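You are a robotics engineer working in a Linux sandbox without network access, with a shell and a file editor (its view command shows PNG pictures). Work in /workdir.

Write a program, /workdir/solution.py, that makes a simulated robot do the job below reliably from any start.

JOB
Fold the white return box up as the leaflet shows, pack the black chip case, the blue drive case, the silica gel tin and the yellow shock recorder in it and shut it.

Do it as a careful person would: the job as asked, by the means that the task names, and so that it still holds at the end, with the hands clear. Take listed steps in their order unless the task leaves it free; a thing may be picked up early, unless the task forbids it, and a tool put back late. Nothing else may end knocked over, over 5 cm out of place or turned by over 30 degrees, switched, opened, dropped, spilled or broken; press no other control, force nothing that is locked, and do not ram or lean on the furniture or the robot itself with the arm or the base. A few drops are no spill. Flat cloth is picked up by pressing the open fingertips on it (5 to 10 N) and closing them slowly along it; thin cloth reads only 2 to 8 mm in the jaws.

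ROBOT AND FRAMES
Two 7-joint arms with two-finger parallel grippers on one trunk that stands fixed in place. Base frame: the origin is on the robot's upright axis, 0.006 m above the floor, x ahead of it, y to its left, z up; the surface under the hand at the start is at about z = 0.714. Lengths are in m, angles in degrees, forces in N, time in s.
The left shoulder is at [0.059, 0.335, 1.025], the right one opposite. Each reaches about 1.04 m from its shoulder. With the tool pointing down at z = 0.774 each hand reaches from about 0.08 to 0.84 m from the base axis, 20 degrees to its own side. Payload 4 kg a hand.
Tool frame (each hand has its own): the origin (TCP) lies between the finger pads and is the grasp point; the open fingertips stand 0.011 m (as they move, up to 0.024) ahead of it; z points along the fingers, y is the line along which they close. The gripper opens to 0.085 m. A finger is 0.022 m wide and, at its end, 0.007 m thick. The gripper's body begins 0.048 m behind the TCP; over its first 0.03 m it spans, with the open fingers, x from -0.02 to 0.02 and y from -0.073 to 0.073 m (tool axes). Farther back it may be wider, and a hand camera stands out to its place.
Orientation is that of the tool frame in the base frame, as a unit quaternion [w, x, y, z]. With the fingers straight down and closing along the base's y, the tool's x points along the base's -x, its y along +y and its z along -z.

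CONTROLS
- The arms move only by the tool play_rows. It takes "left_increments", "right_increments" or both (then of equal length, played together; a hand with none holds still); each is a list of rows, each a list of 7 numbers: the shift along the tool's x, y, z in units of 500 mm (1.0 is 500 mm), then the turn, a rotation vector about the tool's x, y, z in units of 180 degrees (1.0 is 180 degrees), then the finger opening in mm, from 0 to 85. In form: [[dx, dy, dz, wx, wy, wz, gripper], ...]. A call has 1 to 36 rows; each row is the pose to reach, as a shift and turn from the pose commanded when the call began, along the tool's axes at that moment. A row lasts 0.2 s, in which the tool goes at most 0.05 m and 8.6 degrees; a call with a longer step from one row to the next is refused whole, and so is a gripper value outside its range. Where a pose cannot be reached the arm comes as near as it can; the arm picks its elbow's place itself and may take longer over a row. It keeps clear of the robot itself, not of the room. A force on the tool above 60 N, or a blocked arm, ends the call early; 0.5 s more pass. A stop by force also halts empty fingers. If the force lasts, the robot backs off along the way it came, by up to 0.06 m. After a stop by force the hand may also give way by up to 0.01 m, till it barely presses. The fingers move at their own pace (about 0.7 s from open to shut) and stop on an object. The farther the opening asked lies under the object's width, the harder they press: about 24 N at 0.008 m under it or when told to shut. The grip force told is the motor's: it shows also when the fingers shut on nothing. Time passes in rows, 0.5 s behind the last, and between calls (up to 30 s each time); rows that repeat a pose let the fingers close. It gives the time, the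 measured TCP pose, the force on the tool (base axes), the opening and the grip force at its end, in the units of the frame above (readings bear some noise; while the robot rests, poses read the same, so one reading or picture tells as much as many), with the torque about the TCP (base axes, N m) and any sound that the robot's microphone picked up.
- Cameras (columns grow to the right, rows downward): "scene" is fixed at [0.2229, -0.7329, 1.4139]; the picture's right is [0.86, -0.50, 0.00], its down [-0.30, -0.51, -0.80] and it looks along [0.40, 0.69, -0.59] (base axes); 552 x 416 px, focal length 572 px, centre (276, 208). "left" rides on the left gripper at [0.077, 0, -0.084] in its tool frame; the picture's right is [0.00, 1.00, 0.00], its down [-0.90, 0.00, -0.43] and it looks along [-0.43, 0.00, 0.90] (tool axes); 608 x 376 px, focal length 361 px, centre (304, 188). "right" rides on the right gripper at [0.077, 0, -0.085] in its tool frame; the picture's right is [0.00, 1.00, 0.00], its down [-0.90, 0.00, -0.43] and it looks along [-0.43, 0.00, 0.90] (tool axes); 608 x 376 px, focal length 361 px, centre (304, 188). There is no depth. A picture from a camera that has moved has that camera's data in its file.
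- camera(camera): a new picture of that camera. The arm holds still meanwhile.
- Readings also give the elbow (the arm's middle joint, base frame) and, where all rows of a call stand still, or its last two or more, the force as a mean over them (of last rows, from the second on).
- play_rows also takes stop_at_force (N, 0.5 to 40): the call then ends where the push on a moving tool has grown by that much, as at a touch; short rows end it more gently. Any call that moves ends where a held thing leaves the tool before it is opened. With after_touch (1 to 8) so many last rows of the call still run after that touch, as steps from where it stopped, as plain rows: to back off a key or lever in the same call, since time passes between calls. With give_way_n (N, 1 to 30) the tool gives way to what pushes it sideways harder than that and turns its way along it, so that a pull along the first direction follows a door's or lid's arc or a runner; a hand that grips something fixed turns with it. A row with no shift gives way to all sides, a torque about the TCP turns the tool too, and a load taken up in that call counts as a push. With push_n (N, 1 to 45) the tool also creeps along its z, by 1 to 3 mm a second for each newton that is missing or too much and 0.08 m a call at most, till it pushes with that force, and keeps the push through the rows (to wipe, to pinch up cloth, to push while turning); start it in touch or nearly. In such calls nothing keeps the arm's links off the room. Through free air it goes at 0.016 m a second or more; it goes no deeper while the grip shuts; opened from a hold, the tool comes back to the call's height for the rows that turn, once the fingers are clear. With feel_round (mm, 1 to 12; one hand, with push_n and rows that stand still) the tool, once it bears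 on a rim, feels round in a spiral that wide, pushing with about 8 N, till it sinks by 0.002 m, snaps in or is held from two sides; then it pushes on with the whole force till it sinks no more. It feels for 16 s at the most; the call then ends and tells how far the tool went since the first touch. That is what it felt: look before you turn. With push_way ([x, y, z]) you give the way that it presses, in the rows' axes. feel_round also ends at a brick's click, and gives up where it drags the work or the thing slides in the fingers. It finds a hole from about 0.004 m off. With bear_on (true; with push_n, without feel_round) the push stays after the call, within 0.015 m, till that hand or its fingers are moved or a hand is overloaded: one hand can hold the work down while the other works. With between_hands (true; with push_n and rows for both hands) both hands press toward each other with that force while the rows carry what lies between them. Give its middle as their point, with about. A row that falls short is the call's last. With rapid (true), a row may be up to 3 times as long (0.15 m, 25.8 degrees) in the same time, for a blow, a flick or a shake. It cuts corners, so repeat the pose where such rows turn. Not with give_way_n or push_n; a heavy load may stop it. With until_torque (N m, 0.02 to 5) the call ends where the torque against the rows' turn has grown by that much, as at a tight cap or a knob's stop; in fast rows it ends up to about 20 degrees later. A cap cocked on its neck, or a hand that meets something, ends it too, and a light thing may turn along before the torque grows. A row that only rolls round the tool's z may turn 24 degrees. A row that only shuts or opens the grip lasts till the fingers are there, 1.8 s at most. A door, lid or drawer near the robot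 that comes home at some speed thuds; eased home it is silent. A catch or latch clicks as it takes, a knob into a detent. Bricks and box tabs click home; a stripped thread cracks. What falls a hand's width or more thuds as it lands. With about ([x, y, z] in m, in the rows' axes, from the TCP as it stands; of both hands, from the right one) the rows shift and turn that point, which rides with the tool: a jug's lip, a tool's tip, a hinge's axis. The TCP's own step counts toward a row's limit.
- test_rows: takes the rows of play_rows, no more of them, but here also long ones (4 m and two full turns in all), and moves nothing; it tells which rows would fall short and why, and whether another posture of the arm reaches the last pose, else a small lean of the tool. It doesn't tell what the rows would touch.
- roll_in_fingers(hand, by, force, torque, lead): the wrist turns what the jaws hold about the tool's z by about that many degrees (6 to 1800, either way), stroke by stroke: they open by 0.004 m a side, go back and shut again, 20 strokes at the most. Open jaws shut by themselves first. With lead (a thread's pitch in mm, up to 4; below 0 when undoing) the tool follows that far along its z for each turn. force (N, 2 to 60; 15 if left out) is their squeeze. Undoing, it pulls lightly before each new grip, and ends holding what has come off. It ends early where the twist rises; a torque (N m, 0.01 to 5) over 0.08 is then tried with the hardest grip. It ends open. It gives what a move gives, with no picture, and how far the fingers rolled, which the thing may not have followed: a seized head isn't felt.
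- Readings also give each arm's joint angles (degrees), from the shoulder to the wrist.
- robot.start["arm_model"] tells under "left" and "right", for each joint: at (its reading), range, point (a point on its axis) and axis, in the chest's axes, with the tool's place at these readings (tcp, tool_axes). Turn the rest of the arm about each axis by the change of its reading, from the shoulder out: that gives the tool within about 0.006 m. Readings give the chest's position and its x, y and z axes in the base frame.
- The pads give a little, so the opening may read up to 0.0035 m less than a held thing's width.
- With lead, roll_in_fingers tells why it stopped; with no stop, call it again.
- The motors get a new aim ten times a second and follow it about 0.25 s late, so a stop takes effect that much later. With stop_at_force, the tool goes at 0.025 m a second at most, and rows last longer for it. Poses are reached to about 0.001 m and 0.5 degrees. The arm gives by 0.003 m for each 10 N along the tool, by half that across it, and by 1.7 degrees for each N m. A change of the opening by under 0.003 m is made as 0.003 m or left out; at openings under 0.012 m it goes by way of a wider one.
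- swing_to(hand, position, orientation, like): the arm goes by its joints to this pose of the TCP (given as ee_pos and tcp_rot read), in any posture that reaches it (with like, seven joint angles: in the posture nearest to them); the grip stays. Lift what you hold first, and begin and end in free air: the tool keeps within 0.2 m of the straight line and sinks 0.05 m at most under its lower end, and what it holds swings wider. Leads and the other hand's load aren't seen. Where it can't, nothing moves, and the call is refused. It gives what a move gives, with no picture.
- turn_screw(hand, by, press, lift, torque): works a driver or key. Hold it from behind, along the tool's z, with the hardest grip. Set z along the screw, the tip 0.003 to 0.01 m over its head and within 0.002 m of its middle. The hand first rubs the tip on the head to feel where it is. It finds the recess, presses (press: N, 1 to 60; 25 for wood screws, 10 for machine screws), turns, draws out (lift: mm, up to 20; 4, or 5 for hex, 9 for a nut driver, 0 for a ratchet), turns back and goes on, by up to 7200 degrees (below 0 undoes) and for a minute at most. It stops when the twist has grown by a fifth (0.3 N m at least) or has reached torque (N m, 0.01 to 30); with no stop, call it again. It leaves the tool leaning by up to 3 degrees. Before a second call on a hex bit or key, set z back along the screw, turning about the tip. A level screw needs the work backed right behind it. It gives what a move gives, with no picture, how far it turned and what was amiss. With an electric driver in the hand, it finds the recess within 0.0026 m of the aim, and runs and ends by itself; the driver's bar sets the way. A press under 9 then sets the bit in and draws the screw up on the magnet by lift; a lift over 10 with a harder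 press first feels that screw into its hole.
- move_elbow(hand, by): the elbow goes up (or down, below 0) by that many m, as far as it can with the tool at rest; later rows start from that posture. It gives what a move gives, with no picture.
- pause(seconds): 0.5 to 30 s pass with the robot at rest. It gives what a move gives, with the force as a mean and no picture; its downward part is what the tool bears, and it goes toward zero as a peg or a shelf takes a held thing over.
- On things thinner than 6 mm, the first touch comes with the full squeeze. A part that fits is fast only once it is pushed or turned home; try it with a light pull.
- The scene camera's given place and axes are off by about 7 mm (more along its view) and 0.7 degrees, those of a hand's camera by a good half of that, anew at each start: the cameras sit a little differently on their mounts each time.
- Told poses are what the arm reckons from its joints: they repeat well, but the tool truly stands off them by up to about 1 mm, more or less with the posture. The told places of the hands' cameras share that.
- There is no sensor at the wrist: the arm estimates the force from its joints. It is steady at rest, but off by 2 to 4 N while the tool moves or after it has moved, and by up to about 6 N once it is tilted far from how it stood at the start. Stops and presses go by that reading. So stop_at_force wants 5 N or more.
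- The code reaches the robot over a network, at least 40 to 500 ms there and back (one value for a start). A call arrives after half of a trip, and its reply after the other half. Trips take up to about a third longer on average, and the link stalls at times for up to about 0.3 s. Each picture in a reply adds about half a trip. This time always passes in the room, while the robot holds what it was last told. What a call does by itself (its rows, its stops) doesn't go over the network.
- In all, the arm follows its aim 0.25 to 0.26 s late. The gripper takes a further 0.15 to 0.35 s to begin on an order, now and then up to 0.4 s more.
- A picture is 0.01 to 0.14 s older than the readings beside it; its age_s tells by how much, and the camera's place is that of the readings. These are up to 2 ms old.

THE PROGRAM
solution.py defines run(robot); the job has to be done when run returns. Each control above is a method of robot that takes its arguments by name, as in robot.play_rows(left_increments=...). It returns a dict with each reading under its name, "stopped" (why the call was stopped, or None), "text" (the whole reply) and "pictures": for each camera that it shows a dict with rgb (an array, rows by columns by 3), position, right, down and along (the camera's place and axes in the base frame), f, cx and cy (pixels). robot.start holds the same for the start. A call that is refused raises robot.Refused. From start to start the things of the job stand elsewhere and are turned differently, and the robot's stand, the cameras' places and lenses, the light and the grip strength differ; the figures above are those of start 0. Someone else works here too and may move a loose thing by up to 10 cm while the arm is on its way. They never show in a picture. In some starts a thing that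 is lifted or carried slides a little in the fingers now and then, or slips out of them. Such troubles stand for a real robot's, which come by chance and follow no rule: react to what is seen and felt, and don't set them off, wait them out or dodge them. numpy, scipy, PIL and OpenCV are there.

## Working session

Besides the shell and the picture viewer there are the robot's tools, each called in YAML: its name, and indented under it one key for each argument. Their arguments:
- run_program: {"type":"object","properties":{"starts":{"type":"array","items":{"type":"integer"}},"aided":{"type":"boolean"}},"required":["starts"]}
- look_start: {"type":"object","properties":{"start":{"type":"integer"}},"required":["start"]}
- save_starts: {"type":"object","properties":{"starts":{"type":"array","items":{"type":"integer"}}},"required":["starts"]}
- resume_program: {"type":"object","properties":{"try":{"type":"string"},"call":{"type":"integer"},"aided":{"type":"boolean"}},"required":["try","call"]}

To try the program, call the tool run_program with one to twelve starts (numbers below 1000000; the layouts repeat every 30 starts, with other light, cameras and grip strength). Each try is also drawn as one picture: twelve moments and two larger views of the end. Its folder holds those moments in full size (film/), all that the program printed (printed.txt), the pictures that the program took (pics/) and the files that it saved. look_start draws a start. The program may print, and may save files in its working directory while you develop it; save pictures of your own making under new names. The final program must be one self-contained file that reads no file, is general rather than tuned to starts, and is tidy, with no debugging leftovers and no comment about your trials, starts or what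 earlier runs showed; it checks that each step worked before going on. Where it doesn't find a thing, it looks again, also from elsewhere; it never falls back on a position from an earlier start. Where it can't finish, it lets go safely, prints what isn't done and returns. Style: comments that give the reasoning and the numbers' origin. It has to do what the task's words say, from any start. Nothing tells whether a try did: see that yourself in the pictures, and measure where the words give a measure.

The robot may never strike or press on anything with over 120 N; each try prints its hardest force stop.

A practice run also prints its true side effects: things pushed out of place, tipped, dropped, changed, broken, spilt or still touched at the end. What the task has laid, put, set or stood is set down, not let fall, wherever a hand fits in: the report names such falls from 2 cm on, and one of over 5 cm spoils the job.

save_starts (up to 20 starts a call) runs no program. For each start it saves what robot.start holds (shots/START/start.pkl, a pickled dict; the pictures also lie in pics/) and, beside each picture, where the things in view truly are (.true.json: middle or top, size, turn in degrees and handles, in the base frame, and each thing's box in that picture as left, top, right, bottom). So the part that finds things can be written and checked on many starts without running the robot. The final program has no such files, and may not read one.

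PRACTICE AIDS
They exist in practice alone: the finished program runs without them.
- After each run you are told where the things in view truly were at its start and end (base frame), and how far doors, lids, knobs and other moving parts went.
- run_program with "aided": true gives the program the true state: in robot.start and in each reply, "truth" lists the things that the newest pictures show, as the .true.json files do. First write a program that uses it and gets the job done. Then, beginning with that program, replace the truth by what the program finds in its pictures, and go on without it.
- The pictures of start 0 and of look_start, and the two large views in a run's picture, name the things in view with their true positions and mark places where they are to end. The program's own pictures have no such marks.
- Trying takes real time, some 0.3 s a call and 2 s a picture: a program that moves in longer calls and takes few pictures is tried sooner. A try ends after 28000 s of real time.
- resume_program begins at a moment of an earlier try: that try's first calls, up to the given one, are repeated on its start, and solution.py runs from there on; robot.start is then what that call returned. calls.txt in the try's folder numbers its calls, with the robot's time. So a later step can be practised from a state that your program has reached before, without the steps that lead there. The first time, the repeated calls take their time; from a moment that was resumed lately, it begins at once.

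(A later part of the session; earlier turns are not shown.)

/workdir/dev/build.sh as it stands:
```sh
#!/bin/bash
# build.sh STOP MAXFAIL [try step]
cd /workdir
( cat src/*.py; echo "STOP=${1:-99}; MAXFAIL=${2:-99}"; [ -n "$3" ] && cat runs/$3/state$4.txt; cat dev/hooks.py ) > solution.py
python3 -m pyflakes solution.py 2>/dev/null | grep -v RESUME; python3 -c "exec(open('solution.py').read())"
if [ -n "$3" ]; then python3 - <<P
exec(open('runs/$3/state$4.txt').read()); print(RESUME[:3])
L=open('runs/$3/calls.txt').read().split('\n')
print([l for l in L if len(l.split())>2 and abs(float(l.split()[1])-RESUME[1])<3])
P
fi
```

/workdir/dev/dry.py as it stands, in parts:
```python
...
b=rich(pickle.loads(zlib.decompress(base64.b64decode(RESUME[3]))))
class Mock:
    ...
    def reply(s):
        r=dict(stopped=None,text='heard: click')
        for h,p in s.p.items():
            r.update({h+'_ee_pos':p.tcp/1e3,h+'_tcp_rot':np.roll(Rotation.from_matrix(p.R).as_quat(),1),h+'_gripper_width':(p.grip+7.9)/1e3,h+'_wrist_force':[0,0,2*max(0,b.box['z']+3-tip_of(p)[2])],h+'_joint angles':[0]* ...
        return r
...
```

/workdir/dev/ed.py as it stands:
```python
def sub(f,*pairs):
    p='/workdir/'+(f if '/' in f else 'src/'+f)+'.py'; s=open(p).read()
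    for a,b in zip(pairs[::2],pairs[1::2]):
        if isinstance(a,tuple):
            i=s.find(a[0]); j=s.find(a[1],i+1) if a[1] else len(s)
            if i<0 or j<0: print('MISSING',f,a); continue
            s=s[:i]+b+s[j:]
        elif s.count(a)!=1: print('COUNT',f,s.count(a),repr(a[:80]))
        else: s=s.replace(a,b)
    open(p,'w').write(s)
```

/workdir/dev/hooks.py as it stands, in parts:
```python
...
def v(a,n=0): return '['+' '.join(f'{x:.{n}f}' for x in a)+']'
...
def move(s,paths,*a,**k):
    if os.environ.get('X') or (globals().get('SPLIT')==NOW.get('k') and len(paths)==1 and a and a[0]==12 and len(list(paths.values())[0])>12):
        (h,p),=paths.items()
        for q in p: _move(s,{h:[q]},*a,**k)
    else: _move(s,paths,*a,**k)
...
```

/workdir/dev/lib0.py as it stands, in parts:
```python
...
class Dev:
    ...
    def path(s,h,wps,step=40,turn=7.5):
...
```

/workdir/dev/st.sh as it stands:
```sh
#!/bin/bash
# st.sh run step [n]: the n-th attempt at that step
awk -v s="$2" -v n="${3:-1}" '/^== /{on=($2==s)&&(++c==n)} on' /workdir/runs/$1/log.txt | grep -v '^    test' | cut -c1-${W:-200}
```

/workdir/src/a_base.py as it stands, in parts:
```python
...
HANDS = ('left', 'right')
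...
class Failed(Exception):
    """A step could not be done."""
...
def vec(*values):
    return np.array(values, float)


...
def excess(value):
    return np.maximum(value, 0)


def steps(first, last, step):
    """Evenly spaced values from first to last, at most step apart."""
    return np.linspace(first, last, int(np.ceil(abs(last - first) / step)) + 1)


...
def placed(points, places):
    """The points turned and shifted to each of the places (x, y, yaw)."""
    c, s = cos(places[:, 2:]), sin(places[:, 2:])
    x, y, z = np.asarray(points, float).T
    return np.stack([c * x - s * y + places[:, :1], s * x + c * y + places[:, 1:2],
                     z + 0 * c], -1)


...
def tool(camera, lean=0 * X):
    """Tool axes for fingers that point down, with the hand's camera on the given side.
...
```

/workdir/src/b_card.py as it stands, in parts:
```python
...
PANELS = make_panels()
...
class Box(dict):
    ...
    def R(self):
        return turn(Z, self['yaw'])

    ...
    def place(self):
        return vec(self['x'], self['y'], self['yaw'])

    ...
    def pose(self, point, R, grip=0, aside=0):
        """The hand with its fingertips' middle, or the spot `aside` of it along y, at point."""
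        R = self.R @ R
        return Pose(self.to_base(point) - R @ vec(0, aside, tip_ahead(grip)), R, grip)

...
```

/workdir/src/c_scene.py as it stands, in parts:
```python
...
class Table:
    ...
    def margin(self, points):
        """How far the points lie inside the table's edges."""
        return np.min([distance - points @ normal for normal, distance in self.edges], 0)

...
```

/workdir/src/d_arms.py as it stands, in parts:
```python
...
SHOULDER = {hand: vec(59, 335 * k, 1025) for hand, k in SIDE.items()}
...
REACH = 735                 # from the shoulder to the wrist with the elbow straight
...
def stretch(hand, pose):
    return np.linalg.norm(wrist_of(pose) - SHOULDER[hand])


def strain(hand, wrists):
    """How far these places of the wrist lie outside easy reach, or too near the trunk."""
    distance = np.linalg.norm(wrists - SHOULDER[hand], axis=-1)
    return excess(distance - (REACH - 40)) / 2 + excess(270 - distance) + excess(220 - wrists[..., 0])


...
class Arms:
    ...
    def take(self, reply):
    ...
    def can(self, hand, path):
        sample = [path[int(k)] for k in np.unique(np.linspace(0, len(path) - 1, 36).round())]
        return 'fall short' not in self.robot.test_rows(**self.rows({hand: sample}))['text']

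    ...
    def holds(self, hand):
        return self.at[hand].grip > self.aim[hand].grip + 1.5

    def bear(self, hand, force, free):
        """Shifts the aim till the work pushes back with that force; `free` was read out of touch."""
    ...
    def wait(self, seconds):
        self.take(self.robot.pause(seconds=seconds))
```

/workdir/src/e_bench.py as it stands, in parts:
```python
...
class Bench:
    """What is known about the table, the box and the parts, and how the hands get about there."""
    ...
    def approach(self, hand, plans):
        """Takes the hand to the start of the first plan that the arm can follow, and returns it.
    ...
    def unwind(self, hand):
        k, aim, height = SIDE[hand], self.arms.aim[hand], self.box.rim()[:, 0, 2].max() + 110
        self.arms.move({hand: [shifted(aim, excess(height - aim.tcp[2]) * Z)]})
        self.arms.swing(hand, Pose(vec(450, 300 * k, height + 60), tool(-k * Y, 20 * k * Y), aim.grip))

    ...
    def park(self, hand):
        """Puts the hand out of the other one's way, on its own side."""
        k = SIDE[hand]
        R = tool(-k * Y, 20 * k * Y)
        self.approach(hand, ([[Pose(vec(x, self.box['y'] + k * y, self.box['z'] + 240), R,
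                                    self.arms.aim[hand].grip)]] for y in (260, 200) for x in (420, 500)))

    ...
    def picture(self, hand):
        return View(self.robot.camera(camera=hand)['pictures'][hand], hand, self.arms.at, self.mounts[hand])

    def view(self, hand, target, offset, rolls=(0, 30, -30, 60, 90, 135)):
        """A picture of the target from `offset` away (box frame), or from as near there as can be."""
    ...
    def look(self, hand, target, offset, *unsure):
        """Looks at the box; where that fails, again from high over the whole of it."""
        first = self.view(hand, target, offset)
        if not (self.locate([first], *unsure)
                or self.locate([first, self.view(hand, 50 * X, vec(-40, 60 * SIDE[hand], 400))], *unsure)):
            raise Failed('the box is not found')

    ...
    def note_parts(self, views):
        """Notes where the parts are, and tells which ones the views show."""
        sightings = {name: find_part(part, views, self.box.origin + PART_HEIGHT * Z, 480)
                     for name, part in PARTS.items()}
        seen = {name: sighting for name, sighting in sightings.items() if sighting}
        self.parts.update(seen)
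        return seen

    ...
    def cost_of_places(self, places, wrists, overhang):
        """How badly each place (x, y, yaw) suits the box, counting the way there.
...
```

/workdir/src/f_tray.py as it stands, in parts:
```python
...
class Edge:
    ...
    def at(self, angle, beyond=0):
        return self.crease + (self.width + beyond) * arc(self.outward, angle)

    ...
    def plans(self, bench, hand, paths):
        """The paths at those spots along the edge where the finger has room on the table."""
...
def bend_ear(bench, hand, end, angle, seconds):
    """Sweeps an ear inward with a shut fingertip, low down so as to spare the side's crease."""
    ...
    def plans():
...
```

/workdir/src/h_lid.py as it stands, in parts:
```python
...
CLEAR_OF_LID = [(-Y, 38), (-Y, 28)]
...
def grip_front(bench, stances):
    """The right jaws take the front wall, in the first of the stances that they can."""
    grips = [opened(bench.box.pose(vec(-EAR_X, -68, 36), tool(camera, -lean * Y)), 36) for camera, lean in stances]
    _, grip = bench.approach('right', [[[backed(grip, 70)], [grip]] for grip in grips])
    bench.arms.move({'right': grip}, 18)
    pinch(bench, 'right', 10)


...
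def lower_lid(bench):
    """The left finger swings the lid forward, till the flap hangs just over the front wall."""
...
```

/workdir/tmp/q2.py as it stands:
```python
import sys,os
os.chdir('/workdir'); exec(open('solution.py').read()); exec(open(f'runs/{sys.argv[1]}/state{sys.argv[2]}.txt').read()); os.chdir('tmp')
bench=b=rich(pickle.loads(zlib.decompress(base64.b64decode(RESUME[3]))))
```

View /workdir/runs/065_start13/film.png

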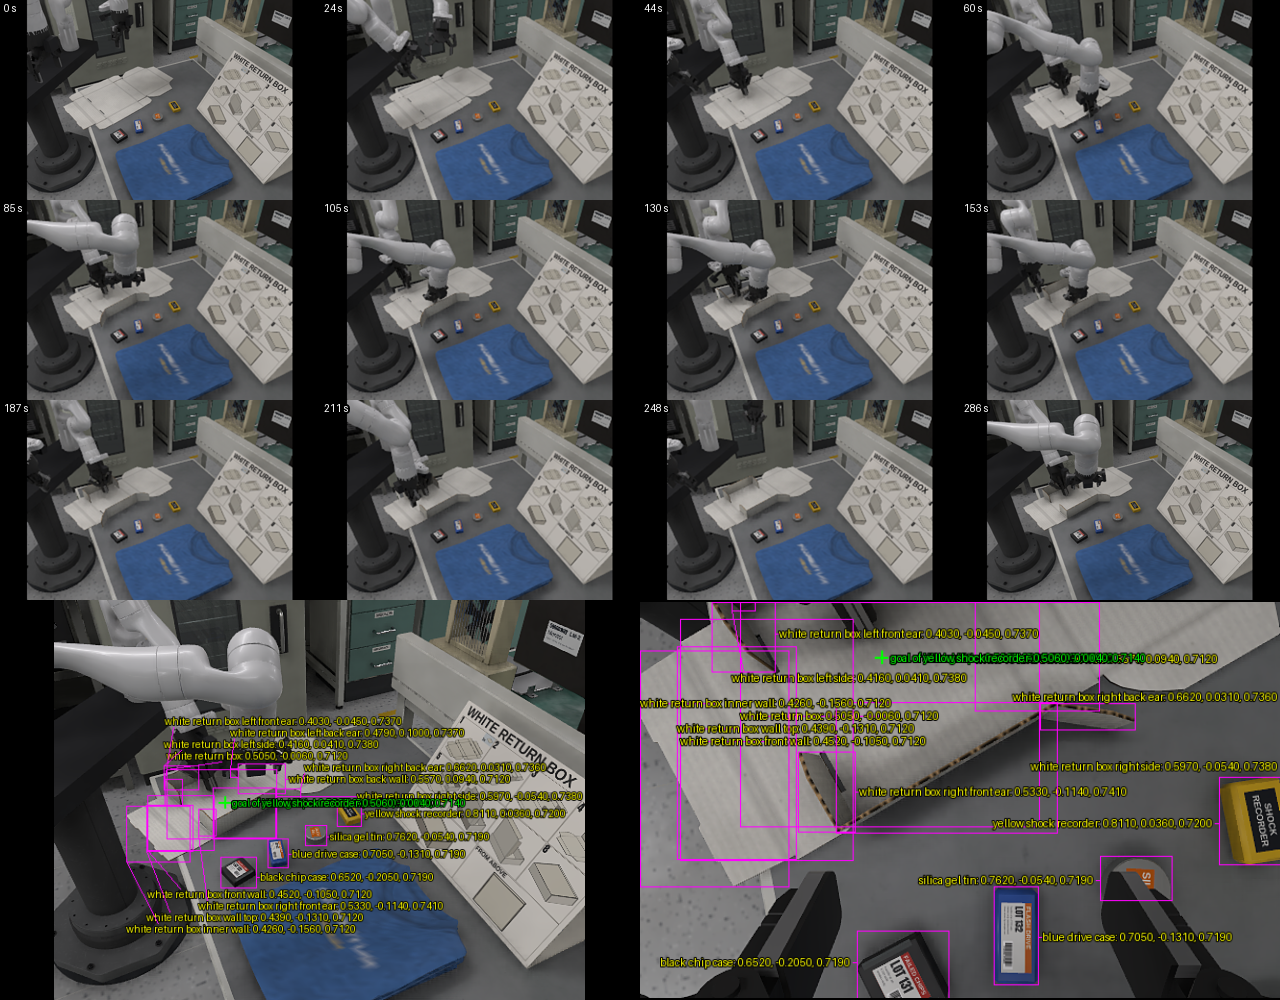

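```bash
cd /workdir; cat tmp/q2.py > tmp/q3.py; cat >> tmp/q3.py <<'E'
wrists = {'left': [(130, 150, 350), (0, 215, 330), (-125, 150, 350)],
          'right': [(130, -150, 350), (140, -70, 350), (0, -215, 330), (-240, 0, 330)]}
print(b.box.place,b.table.edges)
for d in [(0,0),(0,40),(0,80),(0,120),(-15,0),(-15,40),(-30,0)]:
    p=(b.box.place+b.box.R@vec(*d,0))[None]
    print(d,'%.0f'%b.cost_of_places(p,wrists,-12)[0],'margin %.0f'%b.table.margin(placed(PANELS['floor'].outline,p)).min(),
      *[v(np.linalg.norm(placed(w,p)[0]+b.box['z']*Z-SHOULDER[h],axis=1))+v(strain(h,placed(w,p)[0]+b.box['z']*Z)) for h,w in wrists.items()])
E
python3 tmp/q3.py 065_start13 5; cat dev/lay.py | head -20; python3 dev/lay.py 2>&1 | head -40
```

```text
[506.1  -4.1  62.6] [(array([-0.7,  0.7,  0. ]), np.float64(-195.0490249232406)), (array([-0.7, -0.7,  0. ]), np.float64(-215.61479516812403))]
(0, 0) 24 margin 26 [406 352 461][0 0 0] [744 714 679 357][24 9 0 0]
(0, 40) 48 margin 5 [367 313 426][0 0 0] [723 697 652 331][14 1 0 0]
(0, 80) 195 margin -34 [327 275 392][0 0 0] [705 682 628 308][5 0 0 0]
(0, 120) 390 margin -72 [287 238 360][0 43 11] [688 670 604 288][0 0 0 0]
(-15, 0) 20 margin 12 [405 356 468][0 0 0] [731 700 668 346][18 3 0 0]
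(-15, 40) 60 margin -0 [365 318 434][0 0 0] [710 683 641 319][8 0 0 0]
(-30, 0) 72 margin -2 [405 361 476][0 0 0] [719 687 657 336][12 0 0 0]
import json,glob,numpy as np
def things(s):
    th={}
    for f in glob.glob(f'/workdir/shots/{s}/pics/*.true.json'):
        for t in json.load(open(f))['things']:
            n=t['name']
            if n.startswith('folded'): n+=str(round(t['centre'][2],2))+str(round(t['centre'][0],2))
            th[n]=t
    return th
if __name__=='__main__':
  for s in range(30):
    th=things(s); b=th['white return box']; o=np.array(b['centre'][:2]); a=(b['yaw']+90+180)%360-180; c,sn=np.cos(np.radians(a)),np.sin(np.radians(a)); R=np.array([[c,-sn],[sn,c]])
    L=lambda n:(np.round(R.T@(np.array(th[n]['centre'][:2])-o)*1000).astype(int).tolist() if n in th else None)
    d=lambda x,y:'%.2f/%.2f'%tuple(np.linalg.norm(o+R@[x/1e3,y/1e3]-[0.06,k*0.335]) for k in(1,-1))
    print(s,o,int(a),'flap',d(343,0),'LW',d(225,140),'RW',d(225,-140),'lid',d(225,0),'base',d(0,0),'leaf',L('return box leaflet'),int(th['return box leaflet']['yaw']+90-a) if 'return box leaflet' in th else '',*[L(n) for n in('black chip case','blue drive case','silica gel tin','yellow shock recorder')])
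0 [0.49  0.116] 20 flap 0.76/0.94 LW 0.59/0.89 RW 0.74/0.80 lid 0.66/0.83 base 0.48/0.62 leaf None  [-262, -60] [-163, -140] [-80, -189] [19, -222]
1 [0.486 0.1  ] 14 flap 0.77/0.92 LW 0.61/0.87 RW 0.75/0.76 lid 0.67/0.81 base 0.49/0.61 leaf None  [-192, -160] [-86, -189] [168, -156] [84, -188]
2 [0.455 0.093] -18 flap 0.80/0.79 LW 0.68/0.82 RW 0.72/0.61 lid 0.68/0.71 base 0.46/0.58 leaf None  [-74, -212] [16, -203] [132, -192] [196, -182]
3 [0.45  0.243] -10 flap 0.74/0.89 LW 0.64/0.93 RW 0.65/0.71 lid 0.63/0.82 base 0.40/0.70 leaf None  [-114, -288] [-33, -232] [48, -204] [217, -206]
4 [0.531 0.104] -5 flap 0.85/0.91 LW 0.72/0.90 RW 0.79/0.74 lid 0.74/0.81 base 0.52/0.64 leaf None  [-125, -227] [-16, -225] [137, -212] [220, -207]
5 [0.5   0.042] 55 flap 0.64/0.92 LW 0.46/0.79 RW 0.71/0.84 lid 0.58/0.80 base 0.53/0.58 leaf None  [-143, -204] [-15, -213] [83, -285] [212, -200]
6 [0.568 0.093] -9 flap 0.90/0.93 LW 0.76/0.92 RW 0.82/0.75 lid 0.78/0.83 base 0.56/0.66 leaf [321, -403] -2 [-219, -142] [128, -194] [-107, -232] [8, -211]
7 [ 0.472 -0.026] 2 flap 0.83/0.82 LW 0.67/0.78 RW 0.81/0.67 lid 0.73/0.71 base 0.55/0.52 leaf [320, -424] -8 [-194, -194] [-85, -207] [51, -204] [157, -210]
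8 [ 0.539 -0.033] 5 flap 0.89/0.89 LW 0.72/0.83 RW 0.87/0.74 lid 0.78/0.77 base 0.60/0.57 leaf None  [-297, 8] [-218, -162] [-56, -198] [38, -210]
9 [0.556 0.113] -2 flap 0.87/0.95 LW 0.73/0.93 RW 0.81/0.78 lid 0.76/0.84 base 0.54/0.67 leaf None  [-213, -153] [-200, -228] [-86, -245] [101, -219]
10 [0.543 0.109] -11 flap 0.87/0.90 LW 0.74/0.91 RW 0.79/0.73 lid 0.75/0.81 base 0.53/0.66 leaf None  [-124, -246] [-43, -249] [73, -240] [-175, -165]
11 [0.575 0.105] 26 flap 0.83/1.01 LW 0.66/0.93 RW 0.82/0.88 lid 0.73/0.90 base 0.56/0.68 leaf None  [-296, -124] [-254, -63] [-50, -196] [43, -275]
12 [0.55  0.095] 40 flap 0.75/0.99 LW 0.57/0.89 RW 0.78/0.89 lid 0.67/0.88 base 0.55/0.65 leaf None  [-192, -169] [-130, -204] [9, -230] [118, -300]
13 [ 0.502 -0.002] 61 flap 0.61/0.88 LW 0.43/0.74 RW 0.70/0.82 lid 0.57/0.76 base 0.56/0.55 leaf None  [-105, -230] [-14, -240] [81, -253] [183, -252]
14 [0.39  0.091] -10 flap 0.73/0.76 LW 0.59/0.78 RW 0.67/0.58 lid 0.62/0.67 base 0.41/0.54 leaf None  [17, -264] [240, -167] [333, -109] [122, -210]
15 [0.623 0.098] 66 flap 0.71/1.02 LW 0.53/0.87 RW 0.79/0.97 lid 0.66/0.91 base 0.61/0.71 leaf None  [-224, -139] [-133, -193] [-43, -201] [54, -208]
16 [0.498 0.075] 21 flap 0.77/0.93 LW 0.60/0.86 RW 0.76/0.79 lid 0.67/0.81 base 0.51/0.60 leaf None  [51, -196] [-49, -198] [224, -208] [141, -202]
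17 [0.47  0.129] 12 flap 0.76/0.92 LW 0.60/0.88 RW 0.72/0.76 lid 0.65/0.81 base 0.46/0.62 leaf None  [-112, -218] [-19, -256] [74, -229] [147, -223]
18 [0.419 0.103] 11 flap 0.72/0.86 LW 0.56/0.83 RW 0.69/0.70 lid 0.61/0.75 base 0.43/0.57 leaf None  [-48, -223] [43, -212] [133, -243] [224, -191]
19 [0.563 0.111] 25 flap 0.82/1.01 LW 0.65/0.93 RW 0.81/0.87 lid 0.72/0.89 base 0.55/0.67 leaf None  [-177, -205] [-75, -234] [13, -216] [138, -221]
20 [0.566 0.117] 39 flap 0.77/1.02 LW 0.59/0.92 RW 0.79/0.91 lid 0.69/0.90 base 0.55/0.68 leaf None  [-176, -205] [37, -250] [-51, -222] [123, -267]
21 [0.452 0.122] 25 flap 0.71/0.93 LW 0.54/0.87 RW 0.70/0.78 lid 0.61/0.81 base 0.45/0.60 leaf None  [-218, -160] [-115, -208] [132, -310] [59, -277]
22 [0.4  0.24] 24 flap 0.65/0.97 LW 0.50/0.93 RW 0.62/0.81 lid 0.55/0.86 base 0.35/0.67 leaf None  [-33, -214] [255, -207] [58, -217] [176, -220]
23 [0.451 0.092] 2 flap 0.77/0.86 LW 0.62/0.84 RW 0.73/0.69 lid 0.66/0.75 base 0.46/0.58 leaf None  [-46, -217] [90, -229] [-124, -202] [180, -195]
24 [0.544 0.075] 67 flap 0.62/0.95 LW 0.44/0.80 RW 0.71/0.90 lid 0.57/0.84 base 0.55/0.63 leaf None  [-207, -167] [-93, -191] [-24, -206] [101, -215]
25 [0.47  0.092] 25 flap 0.73/0.92 LW 0.56/0.85 RW 0.73/0.78 lid 0.63/0.81 base 0.48/0.59 leaf None  [-162, -219] [-61, -210] [83, -241] [204, -208]
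26 [0.409 0.083] 17 flap 0.69/0.85 LW 0.53/0.81 RW 0.68/0.70 lid 0.59/0.74 base 0.43/0.54 leaf None  [-134, -203] [-19, -223] [73, -239] [177, -232]
27 [0.543 0.144] 33 flap 0.77/1.02 LW 0.60/0.93 RW 0.77/0.89 lid 0.68/0.90 base 0.52/0.68 leaf None  [-260, -91] [-182, -154] [-59, -212] [16, -252]
28 [0.506 0.147] 15 flap 0.78/0.96 LW 0.63/0.92 RW 0.75/0.81 lid 0.68/0.86 base 0.48/0.66 leaf None  [-192, -145] [-70, -199] [63, -235] [136, -263]
29 [0.486 0.04 ] 66 flap 0.57/0.89 LW 0.39/0.75 RW 0.66/0.83 lid 0.53/0.78 base 0.52/0.57 leaf None  [-46, -213] [-124, -215] [-187, -134] [175, -230]
```

```bash
cd /workdir; cat tmp/q2.py > tmp/q3.py; cat >> tmp/q3.py <<'E'
def come_down(bench,hand,plans):
    print(hand,[int(max(stretch(hand,p) for p in sum(plan,[]))) for plan in plans][::2]); raise Failed
for hand in HANDS:
    b.box[hand+' back ear']=-38
    try: bend_ear(b,hand,'back',165,5)
    except Failed: pass
w=[(130, -150, 350), (140, -70, 350),(140,-115,350)]
print(b.box.place,v(np.linalg.norm(placed(w,b.box.place[None])[0]+b.box['z']*Z-SHOULDER['right'],axis=1)))
E
for r in 065_start13 065_start5 065_start6 065_start3 053_start24 053_start12; do python3 tmp/q3.py $r 6 2>/dev/null || python3 tmp/q3.py $r 5; done
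```

```text
left [482, 425, 372, 325]
right [744, 732, 726, 724]
[506.1  -4.1  62.6] [744 714 735]
left [457, 399, 341, 294]
right [712, 691, 675, 665]
[467.   15.7  54.6] [711 693 707]
left [639, 596, 556, 522]
right [674, 617, 561, 508]
[525.2 100.4  -8. ] [636 690 664]
left [564, 532, 506, 487]
right [696, 638, 581, 527]
[460.9 232.9 -10.2] [643 711 676]
left [413, 357, 304, 257]
right [703, 690, 682, 679]
[441.8  12.9  65.9] [703 675 695]
left [492, 434, 377, 322]
right [736, 702, 672, 647]
[487.2  71.7  40.4] [730 731 735]
```

```bash
cd /workdir; cat > tmp/e1.py <<'E'
import sys; sys.path.insert(0,'dev')
from ed import sub
sub('a_base', '''    """A step could not be done."""
''', '''    """A step could not be done."""


class OutOfReach(Failed):
    """An arm could not follow its path."""
''')
sub('d_arms',
"    return excess(distance - (REACH - 40)) / 2 + excess(270 - distance) + excess(220 - wrists[..., 0])",
"""    return (excess(distance - (REACH - 40)) / 2 + 2 * excess(distance - (REACH - 10))
            + excess(270 - distance) + excess(220 - wrists[..., 0]))""",
"        self.last_joint = {hand: reply[hand + '_joint angles'][-1] for hand in HANDS}\n",
"""        self.joints = {hand: reply[hand + '_joint angles'] for hand in HANDS}
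        self.elbow = {hand: 1000 * np.array(reply[hand + '_elbow']) for hand in HANDS}
""",
"    def adopt(self, hand):", '''    def is_twisted(self, hand):
        """Whether the elbow has sunk below the shoulder, or the wrist has flipped over."""
        return self.elbow[hand][2] < SHOULDER[hand][2] - 25 or self.joints[hand][5] < -45

    def adopt(self, hand):''',
"                    raise Failed(trouble)", "                    raise Failed(trouble) if reply['stopped'] else OutOfReach(trouble)")
sub('e_bench', "self.arms.last_joint[hand]", "self.arms.joints[hand][-1]",
("        for afresh in (False, True):", "        raise Failed(f'the {hand} arm cannot"),
'''        for afresh in (self.arms.is_twisted(hand), True):
            if afresh and plans:
                self.unwind(hand)
            for plan in plans:
                route = self.route(hand, plan[0][0])
                if self.arms.can(hand, route + sum(plan, [])):
                    try:
                        self.arms.move({hand: route})
                    except OutOfReach:
                        break
                    self.arms.adopt(hand)
                    return plan
''')
sub('f_tray',
'''def at_front(hand):''', '''def at_front(hand, leans=(0, -8, 8)):''',
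'''    for lean in (0, -8, 8):
        yield 55''', '''    for lean in leans:
        yield 55''',
"        for y, R in at_front('right'):\n            yield [[box.pose(point + y", "        for y, R in at_front('right', leans):\n            yield [[box.pose(point + y",
"        stages = [(a, np.interp(a, [40, 88], [20, 35])", "        leans = 0, -8, 8\n        stages = [(a, np.interp(a, [40, 88], [20, 35])",
("        # With the leaf bent already", "    box.update({'front wall': 88"),
'''        # With the leaf bent already, they push the wall itself and keep it up by rubbing over
        # its top, tilted like a ski so as not to catch in the creases.
        leans = -14, -8, 0
        stages = [(a, 0, -11) for a in rising] + [(88, 0, 3), (88, 62, 10)]
        stages += [(88, np.interp(d, [15, 45], [102, 126]), d) for d in steps(15, 45, 6)]
    bench.arms.move({'right': bench.approach('right', plans())[0]}, 12)
    if np.linalg.norm(bench.arms.at['right'].tcp - bench.arms.aim['right'].tcp) > 13:
        raise Failed('the inner leaf has not gone down')
''',
'''    for force in (42, 46, 49, 49):
        arms.bear('right', 15 * Z, free)
        arms.grip('left', 13)
''', '''    for width, force in ((10, 44), (13, 42), (13, 28), (10.6, 49), (13, 49), (13, 35)):
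        arms.bear('right', 15 * Z, free)
        for grip in (0, width):
            arms.grip('left', grip)
''',
'''    The slots are barely wider than the tabs, so the right fingers bear on the
    wall's top while the left jaws close the last 4 mm: the tabs drop in as they pass.
''','''    The slots are barely wider than the tabs, which stand over them when the left
    jaws are about 10 mm apart.  The right fingers bear on the wall's top while
    the jaws stay there or pass there, with forces to suit soft and stiff card.
''')
sub('h_lid',
("def is_shut(bench):", "def shut_lid"),
'''def look_at_top(bench):
    """How far the lid is shut.  It isn't, whatever the fit says, while it leaves parts in view."""
    bench.park('left')
    bench.look('right', vec(20, 0, 50), vec(-50, -90, 310), {'back wall': (28, 88), 'lid': (0, 96)})
    if bench.box['lid'] > TUCKED and len(bench.note_parts([bench.picture('right')])) > 1:
        raise Failed('the lid is not made out')
    return bench.box['lid']


def press_lid(bench):
    """Presses a lid whose flap is tucked in down to 4 mm under the walls' tops."""
    above, down = bench.approach('right', [[[bench.box.pose(vec(-50, 0, z), tool(camera)) for z in (110, 50)]]
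                                           for camera in (-Y, Y)])[0]
    bench.arms.move({'right': [down]}, 5)
    bench.arms.wait(15)
    bench.arms.move({'right': [above]}, 8)


''',
'''def shut_lid(bench):
    """Tucks''', '''def tuck_flap(bench):
    """Tucks''',
("    if not bench.arms.holds('right'):\n        if is_shut", "    arms, box, camera ="), "",
("    if not is_shut(bench):", ""),
'''

def shut_lid(bench):
    if not bench.arms.holds('right') and look_at_top(bench) < TUCKED:
        grip_front(bench, CLEAR_OF_LID)
    if bench.arms.holds('right'):
        lower_lid(bench)
        tuck_flap(bench)
    elif bench.box['lid'] < FLUSH:
        press_lid(bench)
    if look_at_top(bench) < FLUSH:
        raise Failed('the lid has not stayed shut')


''',
"LID_AT_REST =", "TUCKED, FLUSH = 76, 87  # the lid's angles from which on the flap is inside, and the lid level\nLID_AT_REST =")
sub('dev/hooks', "-57.3*np.arcsin(p.R[:,2]@b.R)[:2]", "-57.3*np.arcsin((p.R[:,2]@b.R)[:2])",
"        for n,x in vars(Bench(robot))", "        b.arms.take({**robot.start,'text':''})\n        for n,x in vars(Bench(robot))")
E
python3 tmp/e1.py; tail -c 200 src/f_tray.py | cat -A | tail -3; printf '\n\n' >> src/f_tray.py; dev/build.sh 99 3; python3 dev/dry.py 065_start5 5; for s in 1 3 4 5 6 8 10; do echo -n "$s: "; dev/st.sh 065_start$s 7 | grep -o 'WT=[0-9-]*\|IW=[0-9-]*\|click\|FAILED' | head -14 | tr '\n' ' '; echo;  dev/st.sh 065_start$s 13 | grep -o ' [LR]W=[0-9-]*\| FL=[0-9]*' | tail -9| tr -d '\n'; echo; done; dev/st.sh 065_start1 14 | cut -c1-170
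```

```text
    bench.box.update(bench.locked)$
    bench.park('right')$
    bench.look('left', vec(0, 0, 0), vec(0, 40, 300))$
folding the right ears cpu 0.4 sim 51 [469 15 55]
raising the front wall cpu 0.5 sim 55 [469 15 55]
locking the front wall cpu 0.0 sim 6 [469 15 55]
    [583 -192 731] 3 right cost 4 g51 lean 0 [99 55]
packing the black chip case cpu 2.5 sim 22 [469 15 55]
    [664 -93 731] 0 right cost 3 g32 lean 0 [-62 -35]
packing the blue drive case cpu 1.2 sim 23 [469 15 55]
    [780 -55 731] 1 right cost 10 g46 lean 24 [45 55]
packing the silica gel tin cpu 0.4 sim 23 [469 15 55]
    [784 101 731] 2 right cost 7 g36 lean 36 [9 -35]
packing the yellow shock recorder cpu 0.1 sim 21 [469 15 55]
raising the back wall and the lid cpu 0.7 sim 36 [469 15 25]
folding the wings and the flap cpu 0.6 sim 124 [469 15 25]
shutting the lid cpu 0.1 sim 57 [469 15 25]
1: WT=74 IW=72 IW=68 IW=65 WT=76 IW=95 WT=71 IW=109 WT=75 IW=105 WT=79 IW=100 WT=88 IW=92 
 FL= LW=100 FL= LW=91 FL=2 RW=101 RW=91 FL=108 FL=64
3: WT=67 IW=70 WT=70 IW=68 IW=104 IW=110 IW=106 IW=109 WT=88 IW=92 click click WT=90 IW=90 
 FL= LW=100 FL= LW=91 FL=1 RW=100 RW=90 FL=110 FL=65
4: WT=72 IW=70 IW=67 IW=102 IW=110 WT=79 IW=100 WT=88 IW=92 click click WT=89 IW=90 WT=91 
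 LW=100 FL= LW=92 FL=1 RW=100 RW=91 FL= FL=109 FL=64
5: IW=74 WT=71 IW=72 IW=70 IW=89 WT=75 IW=103 WT=71 IW=110 IW=101 WT=78 IW=92 WT=88 click 
 FL= LW=101 FL= LW=92 FL=1 RW=100 RW=91 FL=109 FL=64
6: WT=70 IW=70 IW=68 WT=71 IW=65 IW=94 IW=102 WT=70 IW=110 IW=106 IW=110 WT=72 IW=106 WT=90 
 FL= LW=101 FL= LW=92 FL=2 RW=100 RW=91 FL=109 FL=64
8: WT=73 IW=70 IW=68 IW=65 WT=70 IW=108 IW=110 WT=80 IW=99 click click WT=88 IW=91 WT=91 
 LW=100 FL= LW=92 FL=1 RW=101 RW=91 FL= FL=109 FL=64
10: WT=71 IW=70 IW=68 IW=66 IW=74 IW=100 IW=110 IW=106 WT=42 IW=65 FAILED click 
 FL= LW=99 FL= LW=91 FL=2 RW=101 RW=92 FL=108 FL=64
== 14 shutting the lid t=726.3
  729s r[-84 -67 36] F[-2 -3 13] g9.6 L[0 -38]c-90 
  732s l[185 149 68] F[-4 3 -1] g0.0 L[0 45]c-90 
  736s l[51 78 103] F[-0 3 -2] g0.0 L[-0 45]c-89 x=452 LID=42 
  738s r[-84 -67 36] F[2 -1 -0] g26 L[0 -38]c-89 WT=86 
  739s r[-84 -105 78] F[-0 1 -0] g26 L[0 -38]c-90 BW=91 
  741s l[35 78 86] F[-1 4 -0] g0.0 L[-0 45]c-89 x=449 LID=62 
  748s r[-91 -124 191] F[1 1 -0] g85 L[-15 -51]c116 
  748s pic37 right 
  LOOK True sup 0.91 err [0.2 -1.8 -0.6 0.2] LID 62/62 FL 59/64! 0.3s
  750s l[33 78 83] F[-2 4 -1] g0.0 L[-0 45]c-90 x=444 y=112 yaw=18 LID=66 
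  757s r[-60 -0 166] F[1 -0 3] g50 L[-30 -0]c-90 
  759s r[-63 -0 112] F[-1 1 4] g50 L[-30 0]c-90 LID=69 
  760s l[38 78 107] F[-3 3 -2] g0.0 L[-0 45]c-90 
  762s l[117 0 43] F[-2 2 -1] g0.0 L[0 25]c-90 
  764s l[100 0 44] F[-3 1 -1] g0.0 L[0 25]c-90 
  766s l[98 0 44] F[3 2 -2] g0.0 L[-0 25]c-90 r[-51 0 95] F[-7 1 0] g52 L[-29 -0]c-90 y=114 BW=88 LID=74 FL=103 
  769s l[98 -0 44] F[2 1 -2] g0.0 L[-0 25]c-90 r[-53 0 68] F[-3 1 2] g52 L[-29 0]c-90 x=446 LID=83 FL=106 
  771s l[100 0 45] F[-3 2 -1] g0.0 L[0 25]c-90 r[-56 -1 54] F[0 -0 3] g49 L[4 0]c-90 LID=93 FL=87 
  777s RBE=93 
  779s l[117 0 44] F[-2 1 0] g0.0 L[0 25]c-90 r[-56 -0 80] F[2 1 -2] g49 L[5 0]c-90 LBE=92 
  782s l[42 250 219] F[-3 2 -1] g0.0 L[5 19]c-106 
  788s r[-25 -81 238] F[3 -0 0] g85 L[-20 -37]c60 
  788s pic38 right 
  LOOK True sup 0.96 err [0.2 -0.5 -0.6 0.2] LID 92/94 BW 89/88 2.7s
  788s pic39 right 
  PARTS
END 787.7
```

run_program:
  starts: [13,11,14,15,16,17,18,19,20,21]
  aided: true

```text
start 13: the program ran to its end; ended at 785 s after 375 calls; force stops 0; side effects: none; picture: runs/066_start13/film.png
truly, at the start (base frame, m): white return box middle [0.502, -0.002, 0.712], turned -29.0 degrees; black chip case middle [0.652, -0.205, 0.719], turned -30.0 degrees; white return box inside top [0.503, -0.001, 0.714], turned -29.0 degrees; blue drive case middle [0.705, -0.131, 0.719], turned -58.0 degrees; silica gel tin middle [0.762, -0.054, 0.719], turned -61.0 degrees; yellow shock recorder middle [0.811, 0.036, 0.72], turned -49.0 degrees; white return box back wall middle [0.556, 0.096, 0.712], turned to -0.0 degrees (shut 90.0, open 0.0); white return box left back ear middle [0.445, 0.157, 0.712], turned to 0.0 degrees (shut 90.0, open 0.0); white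 return box lid middle [0.608, 0.19, 0.712], turned to -0.0 degrees (shut 90.0, open 0.0); white return box left lid wing middle [0.507, 0.249, 0.712], turned to 0.0 degrees (shut 90.0, open 0.0); white return box left side middle [0.391, 0.059, 0.712], turned to 0.0 degrees (shut 90.0, open 0.0); white return box right back ear middle [0.667, 0.035, 0.712], turned to 0.0 degrees (shut 90.0, open 0.0); white return box right lid wing middle [0.712, 0.137, 0.712], turned to 0.0 degrees (shut 90.0, open 0.0); white return box lid flap middle [0.657, 0.28, 0.712], turned to 0.0 degrees (shut 90.0, open 0.0); white return box right side middle [0.614, -0.063, 0.712], turned to 0.0 degrees (shut 90.0, open 0.0); white return box inner wall middle [0.421, -0.151, 0.712], turned to -0.0 degrees (shut 90.0, open 0.0)
truly, at the end (base frame, m): white return box middle [0.457, 0.007, 0.712], turned -61.0 degrees; black chip case middle [0.511, -0.013, 0.722], turned -63.0 degrees; white return box inside top [0.459, 0.008, 0.714], turned -61.0 degrees; blue drive case middle [0.411, 0.028, 0.722], turned -62.0 degrees; silica gel tin middle [0.448, -0.042, 0.722], turned -58.0 degrees; yellow shock recorder middle [0.473, 0.057, 0.723], turned 27.0 degrees; white return box lid middle [0.463, 0.01, 0.762], turned to 92.7 degrees (shut 90.0, open 0.0); white return box right lid wing middle [0.508, -0.075, 0.743], turned to 91.0 degrees (shut 90.0, open 0.0); white return box wall top middle [0.384, -0.034, 0.764], turned to 86.0 degrees (shut 90.0, open 0.0); white return box right side middle [0.507, -0.081, 0.738], turned to 91.4 degrees (shut 90.0, open 0.0); white return box lid flap middle [0.391, -0.03, 0.74], turned to 87.1 degrees (shut 90.0, open 0.0); white return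 box inner wall middle [0.388, -0.032, 0.739], turned to 93.1 degrees (shut 90.0, open 0.0); white return box front wall middle [0.381, -0.036, 0.738], turned to 89.5 degrees (shut 90.0, open 0.0); white return box right back ear middle [0.564, -0.016, 0.737], turned to 93.5 degrees (shut 90.0, open 0.0); white return box back wall middle [0.533, 0.05, 0.738], turned to 87.9 degrees (shut 90.0, open 0.0); white return box left lid wing middle [0.413, 0.093, 0.743], turned to 91.1 degrees (shut 90.0, open 0.0)
truly, parts that move: white return box back wall turns from 90 (shut) to 0 (open) degrees: -0 at the start, -0.2 to 90.6 on the way, 87.9 at the end; white return box left back ear turns from 90 (shut) to 0 (open) degrees: 0 at the start, -65 to 161.1 on the way, 93.5 at the end; white return box lid turns from 90 (shut) to 0 (open) degrees: -0 at the start, -0.8 to 92.7 on the way, 92.7 at the end; white return box left lid wing turns from 90 (shut) to 0 (open) degrees: 0 at the start, 0 to 152.4 on the way, 91.1 at the end; white return box left side turns from 90 (shut) to 0 (open) degrees: 0 at the start, 0 to 156.7 on the way, 91.4 at the end; white return box right back ear turns from 90 (shut) to 0 (open) degrees: 0 at the start, -71.5 to 162.3 on the way, 93.5 at the end; white return box right lid wing turns from 90 (shut) to 0 (open) degrees: 0 at the start, -0.4 to 152.1 on the way, 91 at the end; white return box lid flap turns from 90 (shut) to 0 (open) degrees: 0 at the start, -41.9 to 109.1 on the way, 87.1 at the end
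The box is folded, packed and shut.

start 11: the program ran to its end; ended at 605 s after 320 calls; force stops 0; side effects: rb stick on the floor; picture: runs/066_start11/film.png
truly, at the start (base frame, m): white return box middle [0.575, 0.105, 0.715], turned -64.0 degrees; black chip case middle [0.363, -0.136, 0.722], turned 87.0 degrees; white return box inside top [0.577, 0.106, 0.716], turned -64.0 degrees; blue drive case middle [0.374, -0.063, 0.722], turned -150.0 degrees; silica gel tin middle [0.616, -0.093, 0.722], turned -57.0 degrees; yellow shock recorder middle [0.734, -0.123, 0.722], turned 150.0 degrees; white return box left side middle [0.52, 0.22, 0.715], turned to 0.0 degrees (shut 90.0, open 0.0); white return box left front ear middle [0.418, 0.17, 0.715], turned to -0.0 degrees (shut 90.0, open 0.0); white return box left back ear middle [0.62, 0.268, 0.715], turned to 0.0 degrees (shut 90.0, open 0.0); folded blue t-shirt middle [0.564, -0.355, 0.743], turned -90.0 degrees; white return box front wall middle [0.474, 0.056, 0.715], turned to -0.0 degrees (shut 90.0, open 0.0); white return box wall top middle [0.448, 0.044, 0.715], turned to -0.0 degrees (shut 90.0, open 0.0); white return box back wall middle [0.676, 0.154, 0.715], turned to -0.0 degrees (shut 90.0, open 0.0); folded blue t-shirt middle [0.581, -0.35, 0.722], turned -92.0 degrees; white return box inner wall middle [0.423, 0.031, 0.715], turned to -0.0 degrees (shut 90.0, open 0.0); white return box left lid wing middle [0.724, 0.307, 0.715], turned to 0.0 degrees (shut 90.0, open 0.0)
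truly, at the end (base frame, m): white return box middle [0.504, 0.068, 0.715], turned -63.0 degrees; black chip case middle [0.498, 0.018, 0.725], turned 26.0 degrees; white return box inside top [0.506, 0.069, 0.716], turned -63.0 degrees; silica gel tin middle [0.596, -0.167, 0.722], turned -55.0 degrees; yellow shock recorder middle [0.734, -0.123, 0.722], turned 150.0 degrees; white return box left side middle [0.459, 0.158, 0.741], turned to 91.4 degrees (shut 90.0, open 0.0); white return box left back ear middle [0.545, 0.169, 0.74], turned to 93.4 degrees (shut 90.0, open 0.0); folded blue t-shirt middle [0.564, -0.355, 0.743], turned -90.0 degrees; white return box left lid wing middle [0.651, 0.272, 0.715], turned to 0.0 degrees (shut 90.0, open 0.0); folded blue t-shirt middle [0.581, -0.35, 0.722], turned -92.0 degrees; white return box wall top middle [0.429, 0.03, 0.766], turned to 90.8 degrees (shut 90.0, open 0.0); return box leaflet middle [0.91, -0.277, 0.846], turned -89.0 degrees; white return box inner wall middle [0.433, 0.032, 0.741], turned to 88.4 degrees (shut 90.0, open 0.0); white return box front wall middle [0.426, 0.029, 0.741], turned to 89.4 degrees (shut 90.0, open 0.0); white return box back wall middle [0.605, 0.118, 0.715], turned to 0.0 degrees (shut 90.0, open 0.0); white return box right side middle [0.549, -0.022, 0.741], turned to 91.5 degrees (shut 90.0, open 0.0)
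truly, parts that move: white return box left side turns from 90 (shut) to 0 (open) degrees: 0 at the start, 0 to 158.4 on the way, 91.4 at the end; white return box left front ear turns from 90 (shut) to 0 (open) degrees: -0 at the start, -70.5 to 156.1 on the way, 89.6 at the end; white return box left back ear turns from 90 (shut) to 0 (open) degrees: 0 at the start, -70.5 to 159.9 on the way, 93.4 at the end; white return box front wall turns from 90 (shut) to 0 (open) degrees: -0 at the start, -0 to 90.5 on the way, 89.4 at the end; white return box wall top turns from 90 (shut) to 0 (open) degrees: -0 at the start, -3.6 to 90.8 on the way, 90.8 at the end; white return box back wall turns from 90 (shut) to 0 (open) degrees: -0 at the start, -0.1 to -0 on the way, 0 at the end; white return box inner wall turns from 90 (shut) to 0 (open) degrees: -0 at the start, -0 to 110.6 on the way, 88.4 at the end; white return box left lid wing turns from 90 (shut) to 0 (open) degrees: 0 at the start, 0 to 0 on the way, 0 at the end
Trouble: the blue drive case is not found
Trouble: the blue drive case is not found
Trouble: the blue drive case is not found

start 14: the program ran to its end; ended at 816 s after 389 calls; force stops 0; side effects: none; picture: runs/066_start14/film.png
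truly, at the start (base frame, m): white return box middle [0.39, 0.091, 0.726], turned -100.0 degrees; black chip case middle [0.361, -0.172, 0.733], turned 110.0 degrees; white return box inside top [0.391, 0.091, 0.727], turned -100.0 degrees; blue drive case middle [0.597, -0.115, 0.733], turned 171.0 degrees; silica gel tin middle [0.699, -0.074, 0.733], turned -60.0 degrees; yellow shock recorder middle [0.474, -0.137, 0.733], turned 74.0 degrees; folded blue t-shirt middle [0.586, -0.352, 0.754], turned -76.0 degrees; folded blue t-shirt middle [0.601, -0.344, 0.733], turned -78.0 degrees; white return box right back ear middle [0.477, -0.053, 0.726], turned to 0.0 degrees (shut 90.0, open 0.0); white return box right lid wing middle [0.588, -0.063, 0.726], turned to 0.0 degrees (shut 90.0, open 0.0); white return box left back ear middle [0.522, 0.197, 0.726], turned to 0.0 degrees (shut 90.0, open 0.0); white return box right side middle [0.367, -0.034, 0.726], turned to 0.0 degrees (shut 90.0, open 0.0); white return box left side middle [0.412, 0.217, 0.726], turned to 0.0 degrees (shut 90.0, open 0.0); white return box back wall middle [0.5, 0.072, 0.726], turned to 0.0 degrees (shut 90.0, open 0.0); white return box left lid wing middle [0.629, 0.167, 0.726], turned to 0.0 degrees (shut 90.0, open 0.0); white return box lid middle [0.605, 0.053, 0.726], turned to -0.0 degrees (shut 90.0, open 0.0)
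truly, at the end (base frame, m): white return box middle [0.485, 0.11, 0.726], turned -76.0 degrees; black chip case middle [0.455, 0.14, 0.736], turned 101.0 degrees; white return box inside top [0.486, 0.111, 0.727], turned -76.0 degrees; blue drive case middle [0.467, 0.063, 0.736], turned -78.0 degrees; silica gel tin middle [0.517, 0.148, 0.736], turned -88.0 degrees; yellow shock recorder middle [0.53, 0.072, 0.736], turned 9.0 degrees; white return box right lid wing middle [0.511, 0.017, 0.756], turned to 91.4 degrees (shut 90.0, open 0.0); white return box lid middle [0.491, 0.112, 0.775], turned to 93.0 degrees (shut 90.0, open 0.0); white return box wall top middle [0.404, 0.091, 0.777], turned to 87.9 degrees (shut 90.0, open 0.0); white return box right side middle [0.508, 0.012, 0.751], turned to 91.4 degrees (shut 90.0, open 0.0); white return box lid flap middle [0.411, 0.093, 0.753], turned to 86.7 degrees (shut 90.0, open 0.0); white return box inner wall middle [0.407, 0.092, 0.752], turned to 91.3 degrees (shut 90.0, open 0.0); white return box front wall middle [0.4, 0.09, 0.751], turned to 89.4 degrees (shut 90.0, open 0.0); white return box right back ear middle [0.581, 0.059, 0.751], turned to 92.4 degrees (shut 90.0, open 0.0); white return box back wall middle [0.57, 0.131, 0.751], turned to 87.8 degrees (shut 90.0, open 0.0); white return box left lid wing middle [0.466, 0.205, 0.756], turned to 91.8 degrees (shut 90.0, open 0.0)
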